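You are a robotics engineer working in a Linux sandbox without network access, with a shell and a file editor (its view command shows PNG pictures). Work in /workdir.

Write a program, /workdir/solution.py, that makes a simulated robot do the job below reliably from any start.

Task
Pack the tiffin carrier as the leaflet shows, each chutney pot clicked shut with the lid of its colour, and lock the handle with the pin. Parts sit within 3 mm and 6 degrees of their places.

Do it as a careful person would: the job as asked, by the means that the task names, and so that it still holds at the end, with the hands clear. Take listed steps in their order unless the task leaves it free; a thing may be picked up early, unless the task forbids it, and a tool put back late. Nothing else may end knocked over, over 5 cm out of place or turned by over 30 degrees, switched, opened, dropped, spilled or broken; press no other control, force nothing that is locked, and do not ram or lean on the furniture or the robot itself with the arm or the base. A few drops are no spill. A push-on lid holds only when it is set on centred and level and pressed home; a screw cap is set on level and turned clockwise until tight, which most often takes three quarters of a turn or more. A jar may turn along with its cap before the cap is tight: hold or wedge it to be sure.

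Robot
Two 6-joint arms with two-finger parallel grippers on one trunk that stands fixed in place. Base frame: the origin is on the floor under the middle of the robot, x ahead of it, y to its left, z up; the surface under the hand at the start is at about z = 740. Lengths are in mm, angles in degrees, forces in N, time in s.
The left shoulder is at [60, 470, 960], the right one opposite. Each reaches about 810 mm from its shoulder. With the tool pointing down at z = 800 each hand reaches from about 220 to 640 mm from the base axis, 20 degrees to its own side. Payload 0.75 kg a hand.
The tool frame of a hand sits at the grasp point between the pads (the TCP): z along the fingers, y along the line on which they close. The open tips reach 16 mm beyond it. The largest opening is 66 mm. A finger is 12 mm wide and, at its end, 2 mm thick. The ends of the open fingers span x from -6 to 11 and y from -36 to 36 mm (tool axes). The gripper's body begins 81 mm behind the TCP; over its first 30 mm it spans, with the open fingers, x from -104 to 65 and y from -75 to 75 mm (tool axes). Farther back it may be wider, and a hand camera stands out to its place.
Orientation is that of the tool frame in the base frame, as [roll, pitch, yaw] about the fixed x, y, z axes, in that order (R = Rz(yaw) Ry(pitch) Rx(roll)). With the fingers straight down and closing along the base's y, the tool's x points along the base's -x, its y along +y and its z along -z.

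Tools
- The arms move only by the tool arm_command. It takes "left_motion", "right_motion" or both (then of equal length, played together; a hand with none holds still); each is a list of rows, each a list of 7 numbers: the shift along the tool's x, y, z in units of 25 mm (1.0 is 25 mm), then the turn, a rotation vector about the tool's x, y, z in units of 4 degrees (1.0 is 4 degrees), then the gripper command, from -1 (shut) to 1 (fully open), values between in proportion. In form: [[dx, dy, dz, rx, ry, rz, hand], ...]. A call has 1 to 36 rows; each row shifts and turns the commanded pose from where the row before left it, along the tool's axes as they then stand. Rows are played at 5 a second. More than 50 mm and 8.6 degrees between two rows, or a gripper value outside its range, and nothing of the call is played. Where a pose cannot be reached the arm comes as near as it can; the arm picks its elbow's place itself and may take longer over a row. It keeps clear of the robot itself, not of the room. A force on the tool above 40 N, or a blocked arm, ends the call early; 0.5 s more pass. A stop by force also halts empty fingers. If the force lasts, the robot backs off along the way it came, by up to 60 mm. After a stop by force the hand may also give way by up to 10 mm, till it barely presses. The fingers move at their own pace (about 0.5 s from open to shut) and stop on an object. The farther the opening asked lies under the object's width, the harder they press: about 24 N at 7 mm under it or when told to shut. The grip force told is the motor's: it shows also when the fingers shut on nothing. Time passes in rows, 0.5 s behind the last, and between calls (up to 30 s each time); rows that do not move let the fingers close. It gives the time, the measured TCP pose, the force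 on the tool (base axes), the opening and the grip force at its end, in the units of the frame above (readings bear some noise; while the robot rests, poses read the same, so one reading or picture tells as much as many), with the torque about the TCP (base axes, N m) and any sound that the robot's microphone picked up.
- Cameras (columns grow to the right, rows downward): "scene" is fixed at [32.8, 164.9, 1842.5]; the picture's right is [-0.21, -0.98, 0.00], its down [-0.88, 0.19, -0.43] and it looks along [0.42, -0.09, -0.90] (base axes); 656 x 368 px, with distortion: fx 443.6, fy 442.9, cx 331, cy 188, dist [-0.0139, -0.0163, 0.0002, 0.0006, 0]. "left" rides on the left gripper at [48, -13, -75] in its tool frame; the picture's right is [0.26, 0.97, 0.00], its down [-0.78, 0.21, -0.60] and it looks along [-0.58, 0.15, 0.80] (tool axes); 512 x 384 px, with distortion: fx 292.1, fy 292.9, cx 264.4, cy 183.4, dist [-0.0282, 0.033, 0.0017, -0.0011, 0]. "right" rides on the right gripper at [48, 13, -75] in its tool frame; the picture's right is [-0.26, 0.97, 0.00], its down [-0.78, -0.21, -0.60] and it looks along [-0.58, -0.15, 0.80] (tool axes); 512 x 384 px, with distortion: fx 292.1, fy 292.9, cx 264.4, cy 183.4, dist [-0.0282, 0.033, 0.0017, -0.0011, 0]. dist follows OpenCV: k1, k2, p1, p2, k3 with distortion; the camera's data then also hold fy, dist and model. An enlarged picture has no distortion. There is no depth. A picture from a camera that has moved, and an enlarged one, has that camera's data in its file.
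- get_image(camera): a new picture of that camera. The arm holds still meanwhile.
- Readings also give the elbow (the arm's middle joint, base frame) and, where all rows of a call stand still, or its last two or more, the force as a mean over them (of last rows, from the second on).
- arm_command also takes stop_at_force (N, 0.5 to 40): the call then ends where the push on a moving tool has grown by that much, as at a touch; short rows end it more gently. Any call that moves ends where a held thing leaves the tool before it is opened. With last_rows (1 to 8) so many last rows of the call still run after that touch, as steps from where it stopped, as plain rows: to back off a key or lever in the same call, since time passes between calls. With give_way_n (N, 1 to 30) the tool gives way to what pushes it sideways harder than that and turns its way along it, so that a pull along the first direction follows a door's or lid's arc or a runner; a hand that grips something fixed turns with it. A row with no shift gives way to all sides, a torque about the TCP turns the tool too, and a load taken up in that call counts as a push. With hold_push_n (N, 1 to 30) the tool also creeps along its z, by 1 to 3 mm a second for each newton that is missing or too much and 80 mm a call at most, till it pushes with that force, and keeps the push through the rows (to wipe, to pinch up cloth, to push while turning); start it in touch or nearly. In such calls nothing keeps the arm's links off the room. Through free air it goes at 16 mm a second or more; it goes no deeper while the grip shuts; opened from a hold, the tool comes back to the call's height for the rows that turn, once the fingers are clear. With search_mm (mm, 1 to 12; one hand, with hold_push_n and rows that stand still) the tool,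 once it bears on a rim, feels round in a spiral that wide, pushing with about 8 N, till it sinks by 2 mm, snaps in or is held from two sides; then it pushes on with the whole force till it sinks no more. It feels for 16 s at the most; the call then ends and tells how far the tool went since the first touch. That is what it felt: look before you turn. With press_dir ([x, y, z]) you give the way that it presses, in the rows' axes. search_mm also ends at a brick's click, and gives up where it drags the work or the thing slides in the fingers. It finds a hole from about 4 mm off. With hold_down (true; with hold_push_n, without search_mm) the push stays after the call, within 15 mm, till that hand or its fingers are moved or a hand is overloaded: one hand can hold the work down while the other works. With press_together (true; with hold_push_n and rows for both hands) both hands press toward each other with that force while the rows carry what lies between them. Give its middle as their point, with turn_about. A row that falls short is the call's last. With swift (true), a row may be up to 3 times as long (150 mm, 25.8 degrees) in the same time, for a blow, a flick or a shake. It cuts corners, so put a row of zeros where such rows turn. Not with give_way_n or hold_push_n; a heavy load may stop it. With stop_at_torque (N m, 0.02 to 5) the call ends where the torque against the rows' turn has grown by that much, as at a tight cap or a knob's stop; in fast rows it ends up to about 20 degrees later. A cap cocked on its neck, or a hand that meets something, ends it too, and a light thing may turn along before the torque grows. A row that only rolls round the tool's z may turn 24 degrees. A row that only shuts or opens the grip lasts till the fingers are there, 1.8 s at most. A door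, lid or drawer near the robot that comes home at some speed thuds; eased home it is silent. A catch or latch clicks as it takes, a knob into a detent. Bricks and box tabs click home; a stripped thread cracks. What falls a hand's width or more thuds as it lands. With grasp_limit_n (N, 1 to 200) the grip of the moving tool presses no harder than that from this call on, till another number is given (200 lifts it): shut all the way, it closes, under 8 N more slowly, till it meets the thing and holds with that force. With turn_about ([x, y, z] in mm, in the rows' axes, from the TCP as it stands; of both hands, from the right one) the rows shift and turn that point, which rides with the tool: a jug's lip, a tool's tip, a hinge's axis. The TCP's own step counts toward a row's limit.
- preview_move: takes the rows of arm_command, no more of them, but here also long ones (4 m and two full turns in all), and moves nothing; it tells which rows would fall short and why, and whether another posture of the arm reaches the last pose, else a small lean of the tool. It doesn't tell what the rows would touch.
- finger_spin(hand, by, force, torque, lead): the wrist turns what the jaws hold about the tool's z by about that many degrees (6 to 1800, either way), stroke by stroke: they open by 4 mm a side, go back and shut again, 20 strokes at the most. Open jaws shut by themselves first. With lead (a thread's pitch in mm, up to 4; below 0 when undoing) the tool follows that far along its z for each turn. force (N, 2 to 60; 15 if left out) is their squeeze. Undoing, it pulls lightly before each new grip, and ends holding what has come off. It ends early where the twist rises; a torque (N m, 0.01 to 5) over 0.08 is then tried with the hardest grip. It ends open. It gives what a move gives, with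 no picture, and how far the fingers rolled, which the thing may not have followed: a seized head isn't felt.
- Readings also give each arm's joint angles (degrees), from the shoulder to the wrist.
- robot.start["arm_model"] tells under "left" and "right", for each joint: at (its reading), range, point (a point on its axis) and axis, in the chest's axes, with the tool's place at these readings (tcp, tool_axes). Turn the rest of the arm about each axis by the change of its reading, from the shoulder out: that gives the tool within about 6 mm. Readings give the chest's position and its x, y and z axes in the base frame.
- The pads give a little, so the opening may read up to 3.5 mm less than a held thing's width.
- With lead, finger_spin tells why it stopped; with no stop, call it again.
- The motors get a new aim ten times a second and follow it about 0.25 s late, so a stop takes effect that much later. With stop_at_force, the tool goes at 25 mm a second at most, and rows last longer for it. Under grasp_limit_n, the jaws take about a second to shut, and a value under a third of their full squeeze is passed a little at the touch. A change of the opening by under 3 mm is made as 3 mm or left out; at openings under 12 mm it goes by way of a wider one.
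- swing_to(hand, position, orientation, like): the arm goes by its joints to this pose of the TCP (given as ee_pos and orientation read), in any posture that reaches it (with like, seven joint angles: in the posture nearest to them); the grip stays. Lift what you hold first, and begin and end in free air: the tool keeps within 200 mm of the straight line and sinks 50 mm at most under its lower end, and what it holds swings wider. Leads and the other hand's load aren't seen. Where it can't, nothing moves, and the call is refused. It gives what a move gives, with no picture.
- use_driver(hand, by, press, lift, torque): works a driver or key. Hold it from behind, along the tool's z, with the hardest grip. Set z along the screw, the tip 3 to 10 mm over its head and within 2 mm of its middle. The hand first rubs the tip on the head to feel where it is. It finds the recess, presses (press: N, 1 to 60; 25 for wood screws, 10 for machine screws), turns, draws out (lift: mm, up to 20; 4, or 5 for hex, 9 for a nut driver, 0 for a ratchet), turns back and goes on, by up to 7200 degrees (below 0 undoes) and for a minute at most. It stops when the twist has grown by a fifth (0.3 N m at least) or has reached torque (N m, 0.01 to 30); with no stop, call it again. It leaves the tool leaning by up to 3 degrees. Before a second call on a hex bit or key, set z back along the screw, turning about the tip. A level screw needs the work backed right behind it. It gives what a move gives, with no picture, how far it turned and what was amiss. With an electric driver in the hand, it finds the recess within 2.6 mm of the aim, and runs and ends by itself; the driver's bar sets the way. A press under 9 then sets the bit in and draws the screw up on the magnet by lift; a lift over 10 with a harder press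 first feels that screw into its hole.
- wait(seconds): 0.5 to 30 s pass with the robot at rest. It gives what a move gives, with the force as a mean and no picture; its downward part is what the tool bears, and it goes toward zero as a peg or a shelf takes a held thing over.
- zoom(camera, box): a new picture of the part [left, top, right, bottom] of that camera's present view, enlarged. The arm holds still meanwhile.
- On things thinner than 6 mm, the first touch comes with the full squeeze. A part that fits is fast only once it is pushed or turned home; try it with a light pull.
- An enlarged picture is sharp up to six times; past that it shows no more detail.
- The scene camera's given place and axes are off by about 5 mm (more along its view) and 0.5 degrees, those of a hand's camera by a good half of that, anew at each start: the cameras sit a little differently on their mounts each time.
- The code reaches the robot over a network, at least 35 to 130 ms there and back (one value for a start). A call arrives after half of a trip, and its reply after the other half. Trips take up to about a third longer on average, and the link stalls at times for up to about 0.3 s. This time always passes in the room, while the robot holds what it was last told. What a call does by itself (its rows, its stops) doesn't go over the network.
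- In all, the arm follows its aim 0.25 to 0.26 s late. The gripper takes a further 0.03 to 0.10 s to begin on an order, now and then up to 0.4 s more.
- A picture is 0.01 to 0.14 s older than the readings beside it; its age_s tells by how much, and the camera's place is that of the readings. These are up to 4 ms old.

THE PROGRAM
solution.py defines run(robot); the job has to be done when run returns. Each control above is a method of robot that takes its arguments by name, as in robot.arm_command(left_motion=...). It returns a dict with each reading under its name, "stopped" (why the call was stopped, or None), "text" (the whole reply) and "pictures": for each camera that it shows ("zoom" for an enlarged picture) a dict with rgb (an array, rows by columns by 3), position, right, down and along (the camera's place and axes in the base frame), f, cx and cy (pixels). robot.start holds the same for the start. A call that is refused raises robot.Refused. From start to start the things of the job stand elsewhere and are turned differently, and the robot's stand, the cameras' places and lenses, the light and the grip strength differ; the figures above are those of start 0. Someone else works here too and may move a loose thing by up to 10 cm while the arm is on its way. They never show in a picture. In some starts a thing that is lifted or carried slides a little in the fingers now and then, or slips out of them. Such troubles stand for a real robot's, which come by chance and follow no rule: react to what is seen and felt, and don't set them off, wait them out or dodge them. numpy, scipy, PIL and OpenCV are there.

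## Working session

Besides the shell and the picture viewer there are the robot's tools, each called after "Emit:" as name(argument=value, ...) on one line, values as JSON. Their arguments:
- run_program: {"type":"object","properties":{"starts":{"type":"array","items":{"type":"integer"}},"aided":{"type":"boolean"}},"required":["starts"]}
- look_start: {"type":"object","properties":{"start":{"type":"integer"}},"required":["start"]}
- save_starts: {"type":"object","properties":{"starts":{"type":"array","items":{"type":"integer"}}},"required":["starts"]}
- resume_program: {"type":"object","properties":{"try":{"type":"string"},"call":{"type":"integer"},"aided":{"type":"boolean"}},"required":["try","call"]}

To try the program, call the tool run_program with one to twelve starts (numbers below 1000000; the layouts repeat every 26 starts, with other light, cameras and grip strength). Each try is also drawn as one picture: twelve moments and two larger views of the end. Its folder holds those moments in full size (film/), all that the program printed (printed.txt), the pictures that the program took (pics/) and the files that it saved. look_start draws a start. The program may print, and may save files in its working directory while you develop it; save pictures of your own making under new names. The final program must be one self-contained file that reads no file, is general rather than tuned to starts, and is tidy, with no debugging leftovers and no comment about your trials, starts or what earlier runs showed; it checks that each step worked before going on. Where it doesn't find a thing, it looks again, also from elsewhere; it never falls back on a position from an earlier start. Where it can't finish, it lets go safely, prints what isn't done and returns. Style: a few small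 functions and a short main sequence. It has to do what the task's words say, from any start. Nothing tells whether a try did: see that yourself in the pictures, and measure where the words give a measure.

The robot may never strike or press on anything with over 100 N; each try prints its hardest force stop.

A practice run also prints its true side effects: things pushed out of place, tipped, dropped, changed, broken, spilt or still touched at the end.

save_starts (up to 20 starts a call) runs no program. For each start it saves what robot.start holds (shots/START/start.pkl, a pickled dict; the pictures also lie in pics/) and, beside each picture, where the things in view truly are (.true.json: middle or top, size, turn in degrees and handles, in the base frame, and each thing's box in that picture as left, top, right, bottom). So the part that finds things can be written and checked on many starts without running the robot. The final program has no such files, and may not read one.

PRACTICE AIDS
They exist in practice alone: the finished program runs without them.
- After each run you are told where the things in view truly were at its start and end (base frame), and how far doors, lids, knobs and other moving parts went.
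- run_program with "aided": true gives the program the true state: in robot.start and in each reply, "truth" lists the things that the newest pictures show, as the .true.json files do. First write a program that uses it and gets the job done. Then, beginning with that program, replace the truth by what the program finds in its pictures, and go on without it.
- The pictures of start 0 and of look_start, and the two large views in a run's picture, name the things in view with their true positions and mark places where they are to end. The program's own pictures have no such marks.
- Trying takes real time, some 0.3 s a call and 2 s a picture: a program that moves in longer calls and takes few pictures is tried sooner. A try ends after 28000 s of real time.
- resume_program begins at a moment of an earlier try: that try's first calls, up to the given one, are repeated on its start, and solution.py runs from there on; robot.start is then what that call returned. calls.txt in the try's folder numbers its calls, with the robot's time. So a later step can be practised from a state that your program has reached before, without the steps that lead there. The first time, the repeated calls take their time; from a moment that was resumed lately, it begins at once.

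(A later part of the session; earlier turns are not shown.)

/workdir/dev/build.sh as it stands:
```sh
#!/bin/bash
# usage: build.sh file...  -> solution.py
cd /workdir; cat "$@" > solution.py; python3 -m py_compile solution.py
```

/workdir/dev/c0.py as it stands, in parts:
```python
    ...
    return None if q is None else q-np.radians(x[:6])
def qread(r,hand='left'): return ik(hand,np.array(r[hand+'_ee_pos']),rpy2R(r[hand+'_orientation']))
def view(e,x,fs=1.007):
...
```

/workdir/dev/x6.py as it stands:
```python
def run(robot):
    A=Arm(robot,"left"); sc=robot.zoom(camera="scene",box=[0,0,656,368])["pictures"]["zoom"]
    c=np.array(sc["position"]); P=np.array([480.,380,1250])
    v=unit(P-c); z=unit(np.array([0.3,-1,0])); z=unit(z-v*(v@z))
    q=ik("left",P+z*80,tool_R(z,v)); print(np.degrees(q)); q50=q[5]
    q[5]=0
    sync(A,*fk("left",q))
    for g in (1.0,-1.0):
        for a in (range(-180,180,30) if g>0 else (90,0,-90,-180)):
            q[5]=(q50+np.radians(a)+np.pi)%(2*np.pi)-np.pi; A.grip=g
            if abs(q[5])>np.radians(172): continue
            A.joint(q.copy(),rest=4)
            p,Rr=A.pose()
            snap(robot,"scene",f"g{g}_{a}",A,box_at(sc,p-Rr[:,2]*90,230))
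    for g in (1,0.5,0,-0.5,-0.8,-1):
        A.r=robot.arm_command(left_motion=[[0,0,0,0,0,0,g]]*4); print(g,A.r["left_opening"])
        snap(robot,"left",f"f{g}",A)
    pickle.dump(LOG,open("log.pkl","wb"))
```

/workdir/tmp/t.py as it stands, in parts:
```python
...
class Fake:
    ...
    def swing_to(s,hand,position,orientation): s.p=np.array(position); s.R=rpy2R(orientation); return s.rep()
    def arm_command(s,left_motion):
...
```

```bash
mkdir -p /workdir/src; cd /workdir/src; cat > a_geo.py <<'E'
"""Packs the tiffin carrier as its leaflet shows and locks the handle with the pin.

Both arms first calibrate themselves on their own pictures. Every part is then found by fitting
its outline, taken with a grip planned for clearance, measured in the hand, set down and checked.
Lengths are in mm; a pose is a 4 x 4 matrix in the base frame.
"""
import itertools

import cv2
import numpy as np
from scipy.spatial.transform import Rotation

X, Y, Z = np.eye(3)
TABLE = 740.0


class Trouble(Exception):
    """A step went wrong in a way that another attempt may mend."""


# ---------------------------------------------------------------- geometry

def unit(v):
    v = np.asarray(v, float)
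    return v / (np.linalg.norm(v, axis=-1, keepdims=True) + 1e-12)


def shift(p):
    T = np.eye(4)
    T[:3, 3] = p
    return T


def turn(degrees):
    """The pose that turns by a rotation vector."""
    T = np.eye(4)
    T[:3, :3] = cv2.Rodrigues(np.radians(np.asarray(degrees, float)))[0]
    return T


def frame(p, z, x):
    """The pose at p with this z axis and its x axis as near to x as can be."""
    z = unit(z)
    y = unit(np.cross(z, x))
    T = shift(p)
    T[:3, :3] = np.column_stack([np.cross(y, z), y, z])
    return T


def inv(T):
    return np.linalg.inv(T)


def carry(T, points):
    return np.asarray(points, float) @ T[:3, :3].T + T[:3, 3]


def twist(T):
    """The rotation vector of a pose, in degrees."""
    return np.degrees(cv2.Rodrigues(np.ascontiguousarray(T[:3, :3]))[0].ravel())


def yaw_of(T):
    return np.degrees(np.arctan2(T[1, 0], T[0, 0]))


def upright(p, yaw=0.0):
    return shift(p) @ turn(Z * yaw)


def blend(A, B, k):
    T = A @ turn(k * twist(inv(A) @ B))
    T[:3, 3] = A[:3, 3] + k * (B[:3, 3] - A[:3, 3])
    return T


def between(A, B, mm, degrees):
    """Poses on the straight way from A to B, B included, in steps no longer than given."""
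    n = int(max(np.linalg.norm(B[:3, 3] - A[:3, 3]) / mm, np.linalg.norm(twist(inv(A) @ B)) / degrees)) + 1
    return [blend(A, B, k / n) for k in range(1, n + 1)]


def solve(residuals, x, sigma, scales):
    """Robust Gauss-Newton steps from x, one for each scale, with a prior of this sigma about zero."""
    free = np.flatnonzero(sigma)
    x = np.array(x, float)
    for scale in scales:
        r = residuals(x)
        J = np.array([residuals(x + 1e-3 * step) - r for step in np.diag(sigma)[free]]).T * 1e3
        w = 0.25 / (scale * (1 + (r / scale) ** 2)) ** 2
        H = J.T @ (J * w[:, None]) + np.eye(len(free))
        x[free] -= sigma[free] * np.linalg.solve(H, J.T @ (w * r) + x[free] / sigma[free])
    return x

E
cat > b_arm.py <<'E'

# ---------------------------------------------------------------- arms

UPPER_ARM, FOREARM, HAND = np.array([59.55, 0.0, 300.0]), 300.0, 199.7
JOINT_LOW = np.array([-120.0, -80.0, 30.0, -125.0, 14.0, -168.0])
JOINT_HIGH = np.array([120.0, 67.0, 168.0, 125.0, 121.0, 168.0])
DITHER = np.array([0.5, 1.2, -0.7, 0.7, 0.7, 0.7])
WIDEST = 66.0


def forward(q):
    """The tool's pose relative to the shoulder at these joint angles."""
    return (turn(Z * q[0]) @ turn(Y * q[1]) @ shift(UPPER_ARM) @ turn(Y * q[2]) @ shift(Z * FOREARM)
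            @ turn(Z * q[3]) @ turn(Y * q[4]) @ turn(Z * q[5]) @ shift(Z * HAND))


def inverse(T):
    """The elbow-up joint angles for a tool pose relative to the shoulder; NaN where out of reach."""
    w = T[:3, 3] - HAND * T[:3, 2]
    upper, crank = np.linalg.norm(UPPER_ARM), np.arctan2(UPPER_ARM[0], UPPER_ARM[2])
    cos = (w @ w - upper ** 2 - FOREARM ** 2) / (2 * upper * FOREARM)
    if abs(cos) > 1:
        return np.full(6, np.nan)
    bend = np.arccos(cos)
    lift = np.arctan2(np.hypot(w[0], w[1]), w[2]) - np.arctan2(FOREARM * np.sin(bend), upper + FOREARM * cos)
    q = np.degrees([np.arctan2(w[1], w[0]), lift - crank, bend + crank])
    M = (turn(Z * q[0]) @ turn(Y * (q[1] + q[2]))).T @ T
    wrist = [np.arctan2(M[1, 2], M[0, 2]), np.arccos(np.clip(M[2, 2], -1, 1)), np.arctan2(M[2, 1], -M[2, 0])]
    return np.r_[q, np.degrees(wrist)]


def sag(q):
    """By how much gravity bends each soft joint beyond its command."""
    upper, fore = np.sin(np.radians([q[1] + 11, q[1] + q[2]]))
    return np.array([0.0, 0.75 * upper + 0.75 * fore, 0.5 * fore, 0.0, 0.0, 0.0])


class Arm:
    """One arm with its calibration: joint offsets, camera mount, shoulder pose and focal length."""

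    SIGMA = np.array([1, .7, .7, 2.5, 2.5, 2.5, .4, .4, .4, 3, 3, 4, .5, .5, 4, 4, 3, .003])

    def __init__(self, robot, name):
        self.robot, self.name = robot, name
        self.side = 1.0 if name == "left" else -1.0
        self.shoulder = np.array([60.0, 470.0 * self.side, 960.0])
        self.mount = frame([48, -13 * self.side, -75], [-0.58, 0.155 * self.side, 0.80], [0.259 * self.side, 0.966, 0])
        self.calibration = np.zeros(len(self.SIGMA))
        self.read(robot.start)
        self.command, self.bias, self.jaws = self.q.copy(), np.zeros(6), WIDEST

    def read(self, reply):
        T = shift(reply[self.name + "_ee_pos"] - self.shoulder)
        T[:3, :3] = Rotation.from_euler("xyz", reply[self.name + "_orientation"], degrees=True).as_matrix()
        self.q, self.opening, self.reply = inverse(T), reply[self.name + "_opening"], reply

    def base(self, c):
        return shift(self.shoulder + c[14:17]) @ turn([c[12], c[13], 0])

    def tool(self, q=None, c=None):
        """Where the tool truly is at these joint readings, by default the present ones."""
        c = self.calibration if c is None else c
        return self.base(c) @ forward((self.q if q is None else q) + c[:6])

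    def lens(self, c=None):
        """The camera's pose in the tool's frame."""
        c = self.calibration if c is None else c
        return shift(c[9:12]) @ self.mount @ turn(c[6:9])

    def joints(self, T):
        """The joint readings at which the tool is truly at T, or None if it cannot get there."""
        q = inverse(inv(self.base(self.calibration)) @ T) - self.calibration[:6]
        return q if np.all((q > JOINT_LOW) & (q < JOINT_HIGH)) else None

    def send(self, commands, **options):
        """Plays these joint commands as rows; a call that ends early raises Trouble."""
        for start in range(0, len(commands), 36):
            part = commands[start:start + 36]
            poses = [forward(q) for q in [self.command] + part]
            steps = [inv(A) @ B for A, B in zip(poses, poses[1:])]
            rows = [[*map(float, S[:3, 3] / 25), *map(float, twist(S) / 4), 2 * self.jaws / WIDEST - 1] for S in steps]
            self.read(self.robot.arm_command(**{self.name + "_motion": rows}, **options))
            self.command = part[-1]
            if self.reply["stopped"]:
                self.command, self.bias = self.q.copy(), np.zeros(6)
                raise Trouble(f"the {self.name} arm stopped: {self.reply['stopped']}")

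    def aim_for(self, q):
        return q - sag(q) + self.bias

    def travel(self, q, mm=35.0):
        """Moves by the joints to the readings q."""
        goal = self.aim_for(q)
        ends = [forward(self.command + (goal - self.command) * k) for k in np.linspace(0, 1, 13)]
        steps = [inv(A) @ B for A, B in zip(ends, ends[1:])]
        n = int(12 * max(max(np.linalg.norm(S[:3, 3]) / mm, np.linalg.norm(twist(S)) / 7) for S in steps)) + 1
        self.send([self.command + (goal - self.command) * k / n for k in range(1, n + 1)] + [goal])

    def resync(self):
        """Sets the robot's commanded pose anew, so that it and the one kept here agree."""
        T, s = forward(self.command), -self.side
        like = np.insert(self.command * [s, 1, 1, s, 1, s], 2, 0.0)
        try:
            self.read(self.robot.swing_to(
                hand=self.name, position=(T[:3, 3] + self.shoulder).tolist(), like=like.tolist(),
                orientation=Rotation.from_matrix(T[:3, :3]).as_euler("xyz", degrees=True).tolist()))
        except self.robot.Refused:
            pass

    def aimed(self, eye, target, spin):
        """The tool pose that puts the camera at eye with target in the clear part of its picture."""
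        radial = unit(np.cross(Z, np.subtract(eye, self.shoulder)))
        camera = frame(eye, np.subtract(target, eye), radial) @ turn(Z * spin) @ turn(X * -10)
        return camera @ inv(self.lens())

E
cat > ../dev/t1.py <<'E'
import sys
exec(open('/workdir/src/a_geo.py').read()); exec(open('/workdir/src/b_arm.py').read())
import pickle
np.set_printoptions(suppress=True,precision=0,linewidth=200)
class R: start=pickle.load(open('/workdir/shots/0/start.pkl','rb'))
STATIONS=[ # eye (x, inward, z), target (x, inward), spin
 (260,0,1200,440,-20,0),(260,0,1200,520,200,-50),(330,-130,1120,560,20,60),(470,-110,1170,480,-30,-110),(520,60,1200,620,20,40),(520,60,1200,440,120,120),
 (520,230,1160,620,200,-60),(520,230,1160,470,330,-130),(400,350,1130,520,420,30),(400,350,1130,400,280,130),(270,330,1180,420,480,-20),(270,330,1180,540,240,70),(350,160,1090,480,400,-80),(350,160,1090,400,130,0)]
for h in('left','right'):
    A=Arm(R,h); print(A.q,R.start[h+'_joint angles'],A.tool()[:3,3])
    for x,i,z,tx,ti,sp in STATIONS:
        s=A.side; T=A.aimed([x,s*(470-i),z],[tx,s*(470-ti),750],sp*s); q=inverse(inv(A.base(A.calibration))@T)
        print(q,A.joints(T) is not None,T[:3,3],T[:3,2]*100)
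E
python3 ../dev/t1.py
```

```text
[-52.  15.  71.  -0.  95. -51.] [51.6, 15.2, 0.0, 70.7, 0.0, 95.0, 51.4] [ 328.  131. 1056.]
[ -1. -18.  97.   2. 106.  14.] True [ 303.  474. 1121.] [  -9.    4. -100.]
[ 24. -20. 107. -40. 103.  -2.] True [ 309.  445. 1129.] [ 10. -64. -76.]
[ 20. -10. 103.  -6.  79.  75.] True [ 381.  565. 1054.] [ 17.  -5. -98.]
[ 31.   9.  82. -37.  91. -81.] True [ 466.  572. 1080.] [ 28. -53. -80.]
[nan nan nan nan nan nan] False [ 546.  410. 1114.] [-11.  41. -91.]
[-17.  17.  57.  16. 103. 129.] True [ 499.  390. 1115.] [ 11.  24. -96.]
[nan nan nan nan nan nan] False [ 549.  252. 1076.] [-15. -19. -97.]
[ -14.   20.   69.  -39.   81. -102.] True [ 507.  229. 1072.] [  1. -64. -77.]
[nan nan nan nan nan nan] False [ 429.   95. 1049.] [ 16.  27. -95.]
[-57.  17.  76.  29.  83. 134.] True [ 390.  135. 1042.] [ 45.  19. -87.]
[-54.  18.  58.  -4. 104.  -3.] True [ 306.  107. 1104.] [  -5.   -4. -100.]
[-74.  16.  78.  54. 106.  66.] True [ 312.  147. 1101.] [ 67.  51. -54.]
[ -8.   1. 112. -55.  74.  -8.] True [ 384.  268. 1018.] [ -7. -79. -62.]
[-31.  14.  86.   7. 102.  11.] True [ 372.  313. 1003.] [-27.  30. -92.]
[43. 17. 82. -0. 82. 43.] [43.1, 17.1, 0.0, 82.0, 0.0, 81.8, 42.8] [ 380. -170.  982.]
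[  1. -18.  97.  -2. 106. -14.] True [ 303. -474. 1121.] [  -9.   -4. -100.]
[-24. -20. 107.  40. 103.   2.] True [ 309. -445. 1129.] [ 10.  64. -76.]
[-20. -10. 103.   6.  79. -75.] True [ 381. -565. 1054.] [ 17.   5. -98.]
[-31.   9.  82.  37.  91.  81.] True [ 466. -572. 1080.] [ 28.  53. -80.]
[nan nan nan nan nan nan] False [ 546. -410. 1114.] [-11. -41. -91.]
[  17.   17.   57.  -16.  103. -129.] True [ 499. -390. 1115.] [ 11. -24. -96.]
[nan nan nan nan nan nan] False [ 549. -252. 1076.] [-15.  19. -97.]
[ 14.  20.  69.  39.  81. 102.] True [ 507. -229. 1072.] [  1.  64. -77.]
[nan nan nan nan nan nan] False [ 429.  -95. 1049.] [ 16. -27. -95.]
[  57.   17.   76.  -29.   83. -134.] True [ 390. -135. 1042.] [ 45. -19. -87.]
[ 54.  18.  58.   4. 104.   3.] True [ 306. -107. 1104.] [  -5.    4. -100.]
[ 74.  16.  78. -54. 106. -66.] True [ 312. -147. 1101.] [ 67. -51. -54.]
[  8.   1. 112.  55.  74.   8.] True [ 384. -268. 1018.] [ -7.  79. -62.]
[ 31.  14.  86.  -7. 102. -11.] True [ 372. -313. 1003.] [-27. -30. -92.]
```

```bash
cd /workdir; cat > dev/t2.py <<'E'
exec(open('/workdir/dev/t1.py').read().split('STATIONS')[0])
A=Arm(R,'left'); rng=np.random.default_rng(0)
TG=[(380,-110),(600,-80),(700,60),(520,60),(350,80),(640,200),(480,200),(340,260),(600,330),(450,380),(330,440),(560,500),(400,560),(520,130),(470,300),(650,100)]
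def J(q):
    C=A.tool(q)@A.lens(); o=[]
    for k in range(12):
        c=np.zeros(18); c[k]=A.SIGMA[k]*1e-3; D=inv(C)@A.tool(q,c)@A.lens(c); o.append(np.r_[twist(D)/0.08,D[:3,3]/0.6]*1e3)
    for k in range(6):
        B=shift(np.eye(3)[k]*0.1) if k<3 else turn(np.eye(3)[k-3]*0.01); D=inv(C)@B@C; o.append(np.r_[twist(D)/0.08,D[:3,3]/0.6]*1e3)
    return np.array(o).T
cands=[]
for tx,ti in TG:
    c=[]
    while len(c)<60:
        t=np.array([tx,470-ti,750.]); d=unit(np.r_[rng.uniform(-.75,.75,2),1])
        if d[2]<0.8: continue
        T=A.aimed(t+d*rng.uniform(330,470),t,rng.uniform(-180,180)); q=A.joints(T)
        if q is None: continue
        q=np.round(q/5)*5; T=A.tool(q)
        P=carry(T,[[0,36,16],[0,-36,16],[-114,0,-105],[0,75,-74],[0,-75,-74],[65,0,-80]])
        if abs(q[3])>65 or not 40<q[4]<116 or q[2]<45 or abs(q[5])>140 or np.any(P[:,2]<np.where(P[:,0]>540,1050,985)) or P[:,1].min()<20: continue
        j=J(q); c.append((q,j.T@j))
    cands.append(c)
sel=[0]*len(TG)
for it in range(4):
    for k in range(len(TG)):
        H=np.eye(18)+sum(cands[i][sel[i]][1] for i in range(len(TG)) if i!=k)
        sel[k]=int(np.argmax([np.linalg.slogdet(H+c[1])[1] for c in cands[k]]))
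Q=[cands[i][sel[i]][0] for i in range(len(TG))]
H=np.eye(18)+sum(cands[i][sel[i]][1] for i in range(len(TG))); print((np.sqrt(np.diag(np.linalg.inv(H)))[:12]*A.SIGMA[:12]).round(3).tolist())
W=np.array([3,2,2,1,1,1]); order=list(range(len(Q)))
cost=lambda o:sum(np.abs((Q[a]-Q[b])*W).max() for a,b in zip(o,o[1:]))+3*abs(Q[o[0]][0]+50)+3*abs(Q[o[-1]][0]-30)
for it in range(20000):
    a,b=sorted(rng.integers(0,len(Q)+1,2)); o=order[:a]+order[a:b][::-1]+order[b:]
    if cost(o)<=cost(order): order=o
print([tuple(int(v) for v in Q[i]) for i in order])
for a,b in zip(order,order[1:]):
    P=np.array([carry(A.tool(Q[a]+(Q[b]-Q[a])*k),[[0,36,16],[0,-36,16],[-114,0,-105],[0,75,-74],[0,-75,-74]]) for k in np.linspace(0,1,20)]).reshape(-1,3)
    print(TG[a],(A.tool(Q[a])@A.lens())[:3,3],P[:,2].min().round(),P[P[:,0]>560][:,2].min(initial=9999).round(),P[:,0].min().round())
E
python3 dev/t2.py
```

```text
[0.992, 0.045, 0.05, 0.022, 0.027, 0.027, 0.4, 0.4, 0.4, 0.231, 0.16, 0.367]
[(-60, 35, 60, 50, 105, 95), (-60, 30, 70, 65, 90, 95), (-70, 10, 100, 65, 70, 85), (-105, -5, 120, 65, 60, 120), (-105, -15, 135, 50, 100, 80), (-65, 10, 75, 15, 100, -25), (-60, 0, 100, 5, 75, -25), (-30, 35, 60, -55, 70, -105), (-30, 20, 70, 10, 85, -50), (-20, 30, 60, -50, 80, -35), (15, 15, 95, -50, 95, -85), (25, 25, 70, -55, 70, -110), (45, -5, 115, -55, 65, -110), (95, -25, 135, -55, 90, -65), (35, 20, 65, -10, 90, 105), (25, 20, 70, -25, 115, 40)]
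(480, 200) [ 404.  119. 1111.] 999.0 9999.0 292.0
(640, 200) [ 419.  115. 1131.] 998.0 9999.0 219.0
(600, 330) [ 325.  126. 1124.] 998.0 9999.0 12.0
(330, 440) [  72.   82. 1107.] 985.0 9999.0 12.0
(350, 80) [ 129.  263. 1100.] 985.0 9999.0 17.0
(470, 300) [ 212.  142. 1146.] 992.0 9999.0 208.0
(450, 380) [ 206.  176. 1078.] 982.0 1067.0 208.0
(400, 560) [ 508.   80. 1113.] 980.0 1067.0 415.0
(650, 100) [ 437.  226. 1090.] 993.0 1090.0 452.0
(560, 500) [ 480.  186. 1137.] 992.0 1022.0 381.0
(340, 260) [ 480.  451. 1092.] 992.0 1013.0 381.0
(700, 60) [ 602.  600. 1146.] 1013.0 1044.0 266.0
(520, 60) [ 404.  664. 1111.] 1007.0 9999.0 60.0
(380, -110) [ 173.  671. 1128.] 1007.0 9999.0 60.0
(600, -80) [ 428.  761. 1117.] 1021.0 1141.0 386.0
```

```bash
cd /workdir; sed -i 's/or P\[:,1\].min()<20: continue/or P[:,1].min()<20 or P[:,0].min()<170 or P[:,1].max()>690: continue/' dev/t2.py; python3 dev/t2.py
```

```text
[0.992, 0.046, 0.053, 0.023, 0.03, 0.029, 0.4, 0.4, 0.4, 0.21, 0.158, 0.363]
[(-50, 25, 50, -10, 110, -100), (-10, 15, 95, -60, 90, -60), (-65, 10, 80, 10, 90, -50), (-65, 5, 90, 15, 85, -15), (-65, 10, 90, 50, 80, 50), (-65, 5, 105, 65, 45, 100), (-65, -5, 100, 35, 45, 115), (-55, 35, 55, 40, 95, 140), (-55, 35, 45, 50, 90, 135), (15, 25, 65, 15, 105, 130), (25, 0, 100, -5, 65, 100), (45, -20, 115, -15, 105, 65), (45, -10, 125, -55, 85, -20), (25, -10, 120, -60, 65, -30), (40, -5, 115, -60, 75, -80), (25, 25, 70, -55, 70, -110)]
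(340, 260) [ 317.   61. 1168.] 987.0 9999.0 285.0
(330, 440) [ 429.  271. 1117.] 987.0 9999.0 235.0
(470, 300) [ 204.  107. 1114.] 1010.0 9999.0 196.0
(450, 380) [ 212.  165. 1101.] 1007.0 9999.0 196.0
(600, 330) [ 326.  178. 1135.] 1005.0 9999.0 235.0
(560, 500) [ 344.  107. 1128.] 1005.0 9999.0 185.0
(400, 560) [ 318.  124. 1191.] 988.0 9999.0 185.0
(480, 200) [ 461.   94. 1101.] 988.0 9999.0 304.0
(640, 200) [ 476.   91. 1182.] 993.0 1011.0 340.0
(380, -110) [ 493.  665. 1097.] 991.0 9999.0 346.0
(600, -80) [ 390.  667. 1082.] 991.0 9999.0 204.0
(350, 80) [ 181.  602. 1124.] 996.0 9999.0 204.0
(520, 60) [ 309.  547. 1106.] 999.0 9999.0 254.0
(650, 100) [ 383.  479. 1125.] 1014.0 9999.0 308.0
(520, 130) [ 406.  593. 1133.] 1015.0 1052.0 308.0
```

```bash
cd /workdir; python3 - <<'E'
import pickle
for i in range(13):
    s=pickle.load(open(f'shots/{i}/start.pkl','rb')); print(i,s['left_ee_pos'],s['left_orientation'],s['right_ee_pos'],s['right_orientation'])
E
cat > dev/s1.py <<'E'
import pickle
SURVEY = [(-50, 25, 50, -10, 110, -100), (-10, 15, 95, -60, 90, -60), (-65, 10, 80, 10, 90, -50), (-65, 5, 90, 15, 85, -15), (-65, 10, 90, 50, 80, 50), (-65, 5, 105, 65, 45, 100), (-65, -5, 100, 35, 45, 115), (-55, 35, 55, 40, 95, 140), (-55, 35, 45, 50, 90, 135), (15, 25, 65, 15, 105, 130), (25, 0, 100, -5, 65, 100), (45, -20, 115, -15, 105, 65), (45, -10, 125, -55, 85, -20), (25, -10, 120, -60, 65, -30), (40, -5, 115, -60, 75, -80), (25, 25, 70, -55, 70, -110)]
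PARK=(20,-35,120,0,90,0)
def run(robot):
    L,R=Arm(robot,"left"),Arm(robot,"right"); out=[]
    m=lambda A,q: np.array(q,float)*[A.side,1,1,A.side,1,A.side]
    R.resync(); R.travel(m(R,PARK)); L.resync()
    for A in (L,R):
        for q in SURVEY:
            A.travel(m(A,q))
            z=robot.zoom(camera=A.name,box=[0,0,512,384])
            out.append(dict(arm=A.name,q=A.q.copy(),cmd=A.command.copy(),opening=A.opening,pic=z["pictures"]["zoom"],truth=z.get("truth")))
        A.travel(m(A,PARK))
    z=robot.zoom(camera="scene",box=[0,0,656,368])
    pickle.dump(dict(views=out,scene=z["pictures"]["zoom"],truth=z.get("truth"),start={k:v for k,v in robot.start.items() if k!="pictures"}),open("survey.pkl","wb"))
E
dev/build.sh src/a_geo.py src/b_arm.py dev/s1.py; df -h /workdir | tail -1; du -sh runs
```

```text
0 [328.2, 131.2, 1055.6] [179.3, -0.6, 179.8] [379.9, -170.5, 982.1] [-179.4, -0.6, -179.8]
1 [380.9, 169.8, 981.7] [179.4, -0.6, 179.8] [341.5, -87.2, 1003.2] [-179.3, -0.5, -179.9]
2 [334.7, 111.2, 997.0] [179.2, -0.6, 179.8] [317.4, -154.4, 1067.8] [-179.3, -0.4, -179.7]
3 [371.9, 189.1, 1007.4] [179.3, -0.7, 179.9] [344.5, -75.9, 1008.8] [-179.3, -0.6, -179.8]
4 [341.6, 86.7, 1003.9] [179.2, -0.5, 179.8] [351.8, -268.4, 1053.6] [-179.5, -0.7, -179.8]
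5 [262.5, 121.8, 1084.1] [179.2, -0.4, 179.8] [356.5, -216.8, 1066.3] [-179.4, -0.8, -179.8]
6 [345.9, 67.8, 1030.7] [179.2, -0.5, 179.8] [344.3, -236.5, 1044.2] [-179.4, -0.7, -179.9]
7 [325.0, 137.5, 1056.7] [179.4, -0.7, 179.8] [326.2, -134.5, 1056.6] [-179.3, -0.6, -179.8]
8 [299.6, 188.5, 1080.5] [179.4, -0.5, 179.9] [345.3, -69.8, 1012.9] [-179.2, -0.6, -179.7]
9 [334.2, 113.6, 1014.7] [179.4, -0.5, 179.8] [330.8, -122.6, 1042.0] [-179.2, -0.6, -179.7]
10 [335.3, 249.8, 1058.3] [179.5, -0.6, 179.9] [338.9, -94.7, 991.7] [-179.3, -0.6, -179.7]
11 [308.4, 172.9, 1073.0] [179.3, -0.6, 179.9] [274.1, -89.3, 1057.4] [-179.2, -0.5, -179.7]
12 [273.5, 93.7, 1081.3] [179.1, -0.5, 179.8] [364.9, -202.4, 1028.2] [-179.5, -0.6, -179.8]
/dev/vda        252G  1.8G   80G   3% /
420M	runs
```

Emit:
run_program(starts=[0,1,2,4,5,8,10,11], aided=true)

```text
start 0: the program ran to its end; ended at 104 s after 70 calls; force stops 0; side effects: none; picture: runs/012_start0/film.png
truly, at the start (base frame, mm): tiffin carrier middle [545.0, 80.0, 827.0], turned -90.0 degrees; ribbed tin middle [397.0, 255.0, 764.0], turned 171.0 degrees; three well tin middle [407.0, 454.0, 764.0], turned -120.0 degrees; quartered tin middle [625.0, 411.0, 764.0], turned -175.0 degrees; cheela roll middle [712.0, -301.0, 753.0], turned -41.0 degrees; cheela roll middle [521.0, -383.0, 753.0], turned 14.0 degrees; cheela roll middle [503.0, -182.0, 761.0], turned -91.0 degrees; laddoo middle [385.0, -310.0, 764.0], turned -90.0 degrees; laddoo middle [330.0, -128.0, 756.0], turned -4.0 degrees; laddoo middle [555.0, -310.0, 764.0], turned -90.0 degrees; laddoo middle [562.0, -226.0, 764.0], turned -90.0 degrees; green chutney pot middle [493.0, -45.0, 753.0], turned 96.0 degrees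; red chutney pot middle [408.0, -68.0, 753.0], turned 149.0 degrees; green chutney pot middle [317.0, -278.0, 753.0], turned 2.0 degrees; tiffin lid middle [562.0, 246.0, 749.0], turned -87.0 degrees; carrying handle middle [410.0, 59.0, 786.0], turned -90.0 degrees
truly, at the end (base frame, mm): tiffin carrier middle [545.0, 80.0, 827.0], turned -90.0 degrees; ribbed tin middle [397.0, 255.0, 764.0], turned 171.0 degrees; three well tin middle [407.0, 454.0, 764.0], turned -120.0 degrees; quartered tin middle [625.0, 411.0, 764.0], turned -175.0 degrees; cheela roll middle [712.0, -301.0, 753.0], turned -41.0 degrees; cheela roll middle [521.0, -383.0, 753.0], turned 14.0 degrees; cheela roll middle [503.0, -182.0, 761.0], turned -91.0 degrees; laddoo middle [385.0, -310.0, 764.0], turned -90.0 degrees; laddoo middle [330.0, -128.0, 756.0], turned -4.0 degrees; laddoo middle [555.0, -310.0, 764.0], turned -90.0 degrees; laddoo middle [562.0, -226.0, 764.0], turned -90.0 degrees; green chutney pot middle [493.0, -45.0, 753.0], turned 96.0 degrees; red chutney pot middle [408.0, -68.0, 753.0], turned 149.0 degrees; green chutney pot middle [317.0, -278.0, 753.0], turned 2.0 degrees; tiffin lid middle [562.0, 246.0, 749.0], turned -87.0 degrees; carrying handle middle [410.0, 59.0, 786.0], turned -90.0 degrees

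start 1: the program ran to its end; ended at 110 s after 70 calls; force stops 0; side effects: none; picture: runs/012_start1/film.png
truly, at the start (base frame, mm): tiffin carrier middle [511.0, 193.0, 827.0], turned -91.0 degrees; ribbed tin middle [360.0, 360.0, 764.0], turned -90.0 degrees; three well tin middle [321.0, 533.0, 764.0], turned -87.0 degrees; quartered tin middle [502.0, 552.0, 764.0], turned 45.0 degrees; cheela roll middle [468.0, -18.0, 753.0], turned 96.0 degrees; cheela roll middle [478.0, -97.0, 761.0], turned 22.0 degrees; cheela roll middle [316.0, -201.0, 761.0], turned -162.0 degrees; laddoo middle [393.0, -281.0, 756.0], turned 45.0 degrees; laddoo middle [410.0, -210.0, 764.0], turned -90.0 degrees; laddoo middle [505.0, -210.0, 764.0], turned -90.0 degrees; laddoo middle [406.0, 20.0, 756.0], turned -180.0 degrees; green chutney pot middle [305.0, 29.0, 753.0], turned 36.0 degrees; red chutney pot middle [579.0, -97.0, 753.0], turned 2.0 degrees; green chutney pot middle [388.0, -33.0, 753.0], turned -89.0 degrees; tiffin lid middle [511.0, 349.0, 749.0], turned -87.0 degrees; carrying handle middle [371.0, 154.0, 786.0], turned -101.0 degrees
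truly, at the end (base frame, mm): tiffin carrier middle [511.0, 193.0, 827.0], turned -91.0 degrees; ribbed tin middle [360.0, 360.0, 764.0], turned -90.0 degrees; three well tin middle [321.0, 533.0, 764.0], turned -87.0 degrees; quartered tin middle [502.0, 552.0, 764.0], turned 45.0 degrees; cheela roll middle [468.0, -18.0, 753.0], turned 96.0 degrees; cheela roll middle [478.0, -97.0, 761.0], turned 22.0 degrees; laddoo middle [393.0, -281.0, 756.0], turned 45.0 degrees; laddoo middle [505.0, -210.0, 764.0], turned -90.0 degrees; laddoo middle [406.0, 20.0, 756.0], turned -180.0 degrees; green chutney pot middle [305.0, 29.0, 753.0], turned 36.0 degrees; red chutney pot middle [579.0, -97.0, 753.0], turned 2.0 degrees; green chutney pot middle [388.0, -33.0, 753.0], turned -89.0 degrees; tiffin lid middle [511.0, 349.0, 749.0], turned -87.0 degrees; carrying handle middle [371.0, 154.0, 786.0], turned -101.0 degrees; tiffin pin middle [323.0, 163.0, 763.0], turned -11.0 degrees; green pot lid middle [546.0, -9.0, 745.0], turned -111.0 degrees

start 2: the program ran to its end; ended at 106 s after 70 calls; force stops 0; side effects: none; picture: runs/012_start2/film.png
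truly, at the start (base frame, mm): tiffin carrier middle [487.0, 76.0, 827.0], turned -93.0 degrees; ribbed tin middle [360.0, 260.0, 764.0], turned -90.0 degrees; three well tin middle [376.0, 463.0, 764.0], turned -88.0 degrees; quartered tin middle [555.0, 456.0, 764.0], turned -172.0 degrees; cheela roll middle [274.0, -194.0, 753.0], turned -97.0 degrees; cheela roll middle [400.0, -271.0, 761.0], turned -94.0 degrees; cheela roll middle [426.0, -362.0, 758.0], turned -52.0 degrees; laddoo middle [335.0, -310.0, 764.0], turned -90.0 degrees; laddoo middle [684.0, -335.0, 756.0], turned -80.0 degrees; laddoo middle [505.0, -310.0, 764.0], turned -90.0 degrees; laddoo middle [547.0, -123.0, 756.0], turned -140.0 degrees; green chutney pot middle [373.0, -76.0, 753.0], turned 161.0 degrees; red chutney pot middle [550.0, -39.0, 753.0], turned -104.0 degrees; green chutney pot middle [305.0, -64.0, 753.0], turned -65.0 degrees; tiffin lid middle [516.0, 273.0, 749.0], turned -94.0 degrees; carrying handle middle [350.0, 63.0, 786.0], turned -97.0 degrees
truly, at the end (base frame, mm): tiffin carrier middle [487.0, 76.0, 827.0], turned -93.0 degrees; ribbed tin middle [360.0, 260.0, 764.0], turned -90.0 degrees; three well tin middle [376.0, 463.0, 764.0], turned -88.0 degrees; quartered tin middle [555.0, 456.0, 764.0], turned -172.0 degrees; cheela roll middle [274.0, -194.0, 753.0], turned -97.0 degrees; cheela roll middle [400.0, -271.0, 761.0], turned -94.0 degrees; cheela roll middle [426.0, -362.0, 758.0], turned -52.0 degrees; laddoo middle [335.0, -310.0, 764.0], turned -90.0 degrees; laddoo middle [684.0, -335.0, 756.0], turned -80.0 degrees; laddoo middle [505.0, -310.0, 764.0], turned -90.0 degrees; laddoo middle [547.0, -123.0, 756.0], turned -140.0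 degrees; green chutney pot middle [373.0, -76.0, 753.0], turned 161.0 degrees; red chutney pot middle [550.0, -39.0, 753.0], turned -104.0 degrees; green chutney pot middle [305.0, -64.0, 753.0], turned -65.0 degrees; tiffin lid middle [516.0, 273.0, 749.0], turned -94.0 degrees; carrying handle middle [350.0, 63.0, 786.0], turned -97.0 degrees

start 4: the program ran to its end; ended at 110 s after 70 calls; force stops 0; side effects: none; picture: runs/012_start4/film.png
truly, at the start (base frame, mm): tiffin carrier middle [559.0, 73.0, 827.0], turned -87.0 degrees; ribbed tin middle [390.0, 261.0, 764.0], turned -87.0 degrees; three well tin middle [495.0, 445.0, 764.0], turned -83.0 degrees; quartered tin middle [672.0, 412.0, 764.0], turned -98.0 degrees; cheela roll middle [335.0, -214.0, 760.0], turned -167.0 degrees; cheela roll middle [626.0, -392.0, 753.0], turned 79.0 degrees; cheela roll middle [649.0, -233.0, 753.0], turned 167.0 degrees; laddoo middle [345.0, -408.0, 756.0], turned 109.0 degrees; laddoo middle [454.0, -313.0, 764.0], turned -88.0 degrees; laddoo middle [548.0, -309.0, 764.0], turned -88.0 degrees; laddoo middle [552.0, -225.0, 764.0], turned -88.0 degrees; green chutney pot middle [434.0, -126.0, 753.0], turned -89.0 degrees; red chutney pot middle [732.0, -278.0, 753.0], turned 37.0 degrees; green chutney pot middle [345.0, -108.0, 753.0], turned 23.0 degrees; tiffin lid middle [550.0, 241.0, 749.0], turned -80.0 degrees; carrying handle middle [405.0, 51.0, 786.0], turned -87.0 degrees
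truly, at the end (base frame, mm): tiffin carrier middle [559.0, 73.0, 827.0], turned -87.0 degrees; ribbed tin middle [390.0, 261.0, 764.0], turned -87.0 degrees; three well tin middle [495.0, 445.0, 764.0], turned -83.0 degrees; quartered tin middle [672.0, 412.0, 764.0], turned -98.0 degrees; cheela roll middle [335.0, -214.0, 760.0], turned -167.0 degrees; cheela roll middle [626.0, -392.0, 753.0], turned 79.0 degrees; cheela roll middle [649.0, -233.0, 753.0], turned 167.0 degrees; laddoo middle [345.0, -408.0, 756.0], turned 109.0 degrees; laddoo middle [454.0, -313.0, 764.0], turned -88.0 degrees; laddoo middle [548.0, -309.0, 764.0], turned -88.0 degrees; laddoo middle [552.0, -225.0, 764.0], turned -88.0 degrees; green chutney pot middle [434.0, -126.0, 753.0], turned -89.0 degrees; red chutney pot middle [732.0, -278.0, 753.0], turned 37.0 degrees; green chutney pot middle [345.0, -108.0, 753.0], turned 23.0 degrees; tiffin lid middle [550.0, 241.0, 749.0], turned -80.0 degrees; carrying handle middle [405.0, 51.0, 786.0], turned -87.0 degrees

start 5: the program ran to its end; ended at 109 s after 70 calls; force stops 0; side effects: none; picture: runs/012_start5/film.png
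truly, at the start (base frame, mm): tiffin carrier middle [507.0, 126.0, 827.0], turned -95.0 degrees; ribbed tin middle [362.0, 327.0, 764.0], turned 0.0 degrees; three well tin middle [361.0, 506.0, 764.0], turned 115.0 degrees; quartered tin middle [617.0, 501.0, 764.0], turned -151.0 degrees; cheela roll middle [508.0, -5.0, 753.0], turned 136.0 degrees; cheela roll middle [394.0, -155.0, 761.0], turned -145.0 degrees; cheela roll middle [492.0, -100.0, 757.0], turned 139.0 degrees; laddoo middle [688.0, -167.0, 756.0], turned -34.0 degrees; laddoo middle [556.0, -345.0, 756.0], turned 48.0 degrees; laddoo middle [577.0, -258.0, 756.0], turned 180.0 degrees; laddoo middle [512.0, -176.0, 764.0], turned -90.0 degrees; green chutney pot middle [411.0, -23.0, 753.0], turned 80.0 degrees; red chutney pot middle [597.0, -170.0, 753.0], turned 149.0 degrees; green chutney pot middle [340.0, -83.0, 753.0], turned -98.0 degrees; tiffin lid middle [518.0, 302.0, 749.0], turned -90.0 degrees; carrying handle middle [361.0, 105.0, 786.0], turned -104.0 degrees
truly, at the end (base frame, mm): tiffin carrier middle [507.0, 126.0, 827.0], turned -95.0 degrees; ribbed tin middle [362.0, 327.0, 764.0], turned 0.0 degrees; three well tin middle [361.0, 506.0, 764.0], turned 115.0 degrees; quartered tin middle [617.0, 501.0, 764.0], turned -151.0 degrees; cheela roll middle [508.0, -5.0, 753.0], turned 136.0 degrees; cheela roll middle [394.0, -155.0, 761.0], turned -145.0 degrees; cheela roll middle [492.0, -100.0, 757.0], turned 139.0 degrees; green chutney pot middle [411.0, -23.0, 753.0], turned 80.0 degrees; green chutney pot middle [340.0, -83.0, 753.0], turned -98.0 degrees; tiffin lid middle [518.0, 302.0, 749.0], turned -90.0 degrees; carrying handle middle [361.0, 105.0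, 786.0], turned -104.0 degrees; tiffin pin middle [313.0, 116.0, 763.0], turned -14.0 degrees; green pot lid middle [539.0, -76.0, 745.0], turned -83.0 degrees; red pot lid middle [337.0, -24.0, 745.0], turned -87.0 degrees; green pot lid middle [555.0, -4.0, 745.0], turned -95.0 degrees; bow handle middle [368.0, -665.0, 804.0], turned -90.0 degrees

start 8: the program ran to its end; ended at 107 s after 70 calls; force stops 0; side effects: none; picture: runs/012_start8/film.png
truly, at the start (base frame, mm): tiffin carrier middle [479.0, 241.0, 827.0], turned -94.0 degrees; ribbed tin middle [356.0, 415.0, 764.0], turned -87.0 degrees; three well tin middle [362.0, 628.0, 764.0], turned -91.0 degrees; quartered tin middle [549.0, 579.0, 764.0], turned 91.0 degrees; cheela roll middle [362.0, -251.0, 753.0], turned 36.0 degrees; cheela roll middle [403.0, -145.0, 761.0], turned -170.0 degrees; cheela roll middle [469.0, -82.0, 761.0], turned 19.0 degrees; laddoo middle [305.0, -165.0, 764.0], turned -91.0 degrees; laddoo middle [529.0, 16.0, 756.0], turned 174.0 degrees; laddoo middle [475.0, -169.0, 764.0], turned -91.0 degrees; laddoo middle [458.0, 26.0, 756.0], turned 111.0 degrees; green chutney pot middle [394.0, 21.0, 753.0], turned -89.0 degrees; red chutney pot middle [340.0, 63.0, 753.0], turned -104.0 degrees; green chutney pot middle [273.0, 26.0, 753.0], turned -32.0 degrees; tiffin lid middle [518.0, 402.0, 749.0], turned -90.0 degrees; carrying handle middle [344.0, 216.0, 786.0], turned -87.0 degrees
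truly, at the end (base frame, mm): tiffin carrier middle [479.0, 241.0, 827.0], turned -94.0 degrees; ribbed tin middle [356.0, 415.0, 764.0], turned -87.0 degrees; three well tin middle [362.0, 628.0, 764.0], turned -91.0 degrees; quartered tin middle [549.0, 579.0, 764.0], turned 91.0 degrees; cheela roll middle [362.0, -251.0, 753.0], turned 36.0 degrees; cheela roll middle [403.0, -145.0, 761.0], turned -170.0 degrees; cheela roll middle [469.0, -82.0, 761.0], turned 19.0 degrees; laddoo middle [305.0, -165.0, 764.0], turned -91.0 degrees; laddoo middle [529.0, 16.0, 756.0], turned 174.0 degrees; laddoo middle [458.0, 26.0, 756.0], turned 111.0 degrees; green chutney pot middle [394.0, 21.0, 753.0], turned -89.0 degrees; red chutney pot middle [340.0, 63.0, 753.0], turned -104.0 degrees; green chutney pot middle [273.0, 26.0, 753.0], turned -32.0 degrees; tiffin lid middle [518.0, 402.0, 749.0], turned -90.0 degrees; carrying handle middle [344.0, 216.0, 786.0], turned -87.0 degrees; tiffin pin middle [294.0, 213.0, 763.0], turned 3.0 degrees

start 10: the program ran to its end; ended at 110 s after 70 calls; force stops 0; side effects: none; picture: runs/012_start10/film.png
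truly, at the start (base frame, mm): tiffin carrier middle [527.0, 235.0, 827.0], turned -91.0 degrees; ribbed tin middle [411.0, 439.0, 764.0], turned -86.0 degrees; three well tin middle [501.0, 617.0, 764.0], turned -97.0 degrees; quartered tin middle [745.0, 557.0, 764.0], turned 79.0 degrees; cheela roll middle [506.0, -185.0, 761.0], turned -137.0 degrees; cheela roll middle [605.0, 48.0, 753.0], turned -113.0 degrees; cheela roll middle [343.0, -240.0, 753.0], turned -176.0 degrees; laddoo middle [385.0, -160.0, 764.0], turned -90.0 degrees; laddoo middle [541.0, 16.0, 756.0], turned -150.0 degrees; laddoo middle [661.0, -71.0, 756.0], turned 133.0 degrees; laddoo middle [562.0, -76.0, 764.0], turned -90.0 degrees; green chutney pot middle [314.0, -84.0, 753.0], turned -147.0 degrees; red chutney pot middle [418.0, 100.0, 753.0], turned -81.0 degrees; green chutney pot middle [358.0, 84.0, 753.0], turned 155.0 degrees; tiffin lid middle [569.0, 413.0, 749.0], turned -86.0 degrees; carrying handle middle [384.0, 235.0, 786.0], turned -92.0 degrees
truly, at the end (base frame, mm): tiffin carrier middle [527.0, 235.0, 827.0], turned -91.0 degrees; ribbed tin middle [411.0, 439.0, 764.0], turned -86.0 degrees; three well tin middle [501.0, 617.0, 764.0], turned -97.0 degrees; quartered tin middle [745.0, 557.0, 764.0], turned 79.0 degrees; cheela roll middle [506.0, -185.0, 761.0], turned -137.0 degrees; cheela roll middle [605.0, 48.0, 753.0], turned -113.0 degrees; cheela roll middle [343.0, -240.0, 753.0], turned -176.0 degrees; laddoo middle [385.0, -160.0, 764.0], turned -90.0 degrees; laddoo middle [541.0, 16.0, 756.0], turned -150.0 degrees; laddoo middle [661.0, -71.0, 756.0], turned 133.0 degrees; laddoo middle [562.0, -76.0, 764.0], turned -90.0 degrees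; green chutney pot middle [314.0, -84.0, 753.0], turned -147.0 degrees; red chutney pot middle [418.0, 100.0, 753.0], turned -81.0 degrees; green chutney pot middle [358.0, 84.0, 753.0], turned 155.0 degrees; tiffin lid middle [569.0, 413.0, 749.0], turned -86.0 degrees; carrying handle middle [384.0, 235.0, 786.0], turned -92.0 degrees

start 11: the program ran to its end; ended at 112 s after 70 calls; force stops 0; side effects: none; picture: runs/012_start11/film.png
truly, at the start (base frame, mm): tiffin carrier middle [545.0, 145.0, 827.0], turned -92.0 degrees; ribbed tin middle [409.0, 320.0, 764.0], turned -99.0 degrees; three well tin middle [417.0, 525.0, 764.0], turned -179.0 degrees; quartered tin middle [730.0, 477.0, 764.0], turned 13.0 degrees; cheela roll middle [344.0, -159.0, 761.0], turned -112.0 degrees; cheela roll middle [456.0, -236.0, 761.0], turned 14.0 degrees; cheela roll middle [481.0, -302.0, 761.0], turned 64.0 degrees; laddoo middle [711.0, -268.0, 756.0], turned 3.0 degrees; laddoo middle [425.0, -14.0, 756.0], turned -169.0 degrees; laddoo middle [533.0, -288.0, 764.0], turned -98.0 degrees; laddoo middle [588.0, -68.0, 756.0], turned 110.0 degrees; green chutney pot middle [503.0, 23.0, 753.0], turned -176.0 degrees; red chutney pot middle [465.0, -80.0, 753.0], turned 34.0 degrees; green chutney pot middle [406.0, -83.0, 753.0], turned -68.0 degrees; tiffin lid middle [569.0, 304.0, 749.0], turned -87.0 degrees; carrying handle middle [423.0, 116.0, 786.0], turned -87.0 degrees
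truly, at the end (base frame, mm): tiffin carrier middle [545.0, 145.0, 827.0], turned -92.0 degrees; ribbed tin middle [409.0, 320.0, 764.0], turned -99.0 degrees; three well tin middle [417.0, 525.0, 764.0], turned -179.0 degrees; quartered tin middle [730.0, 477.0, 764.0], turned 13.0 degrees; cheela roll middle [344.0, -159.0, 761.0], turned -112.0 degrees; cheela roll middle [456.0, -236.0, 761.0], turned 14.0 degrees; cheela roll middle [481.0, -302.0, 761.0], turned 64.0 degrees; laddoo middle [711.0, -268.0, 756.0], turned 3.0 degrees; laddoo middle [425.0, -14.0, 756.0], turned -169.0 degrees; laddoo middle [533.0, -288.0, 764.0], turned -98.0 degrees; laddoo middle [588.0, -68.0, 756.0], turned 110.0 degrees; green chutney pot middle [503.0, 23.0, 753.0], turned -176.0 degrees; red chutney pot middle [465.0, -80.0, 753.0], turned 34.0 degrees; green chutney pot middle [406.0, -83.0, 753.0], turned -68.0 degrees; tiffin lid middle [569.0, 304.0, 749.0], turned -87.0 degrees; carrying handle middle [423.0, 116.0, 786.0], turned -87.0 degrees
```

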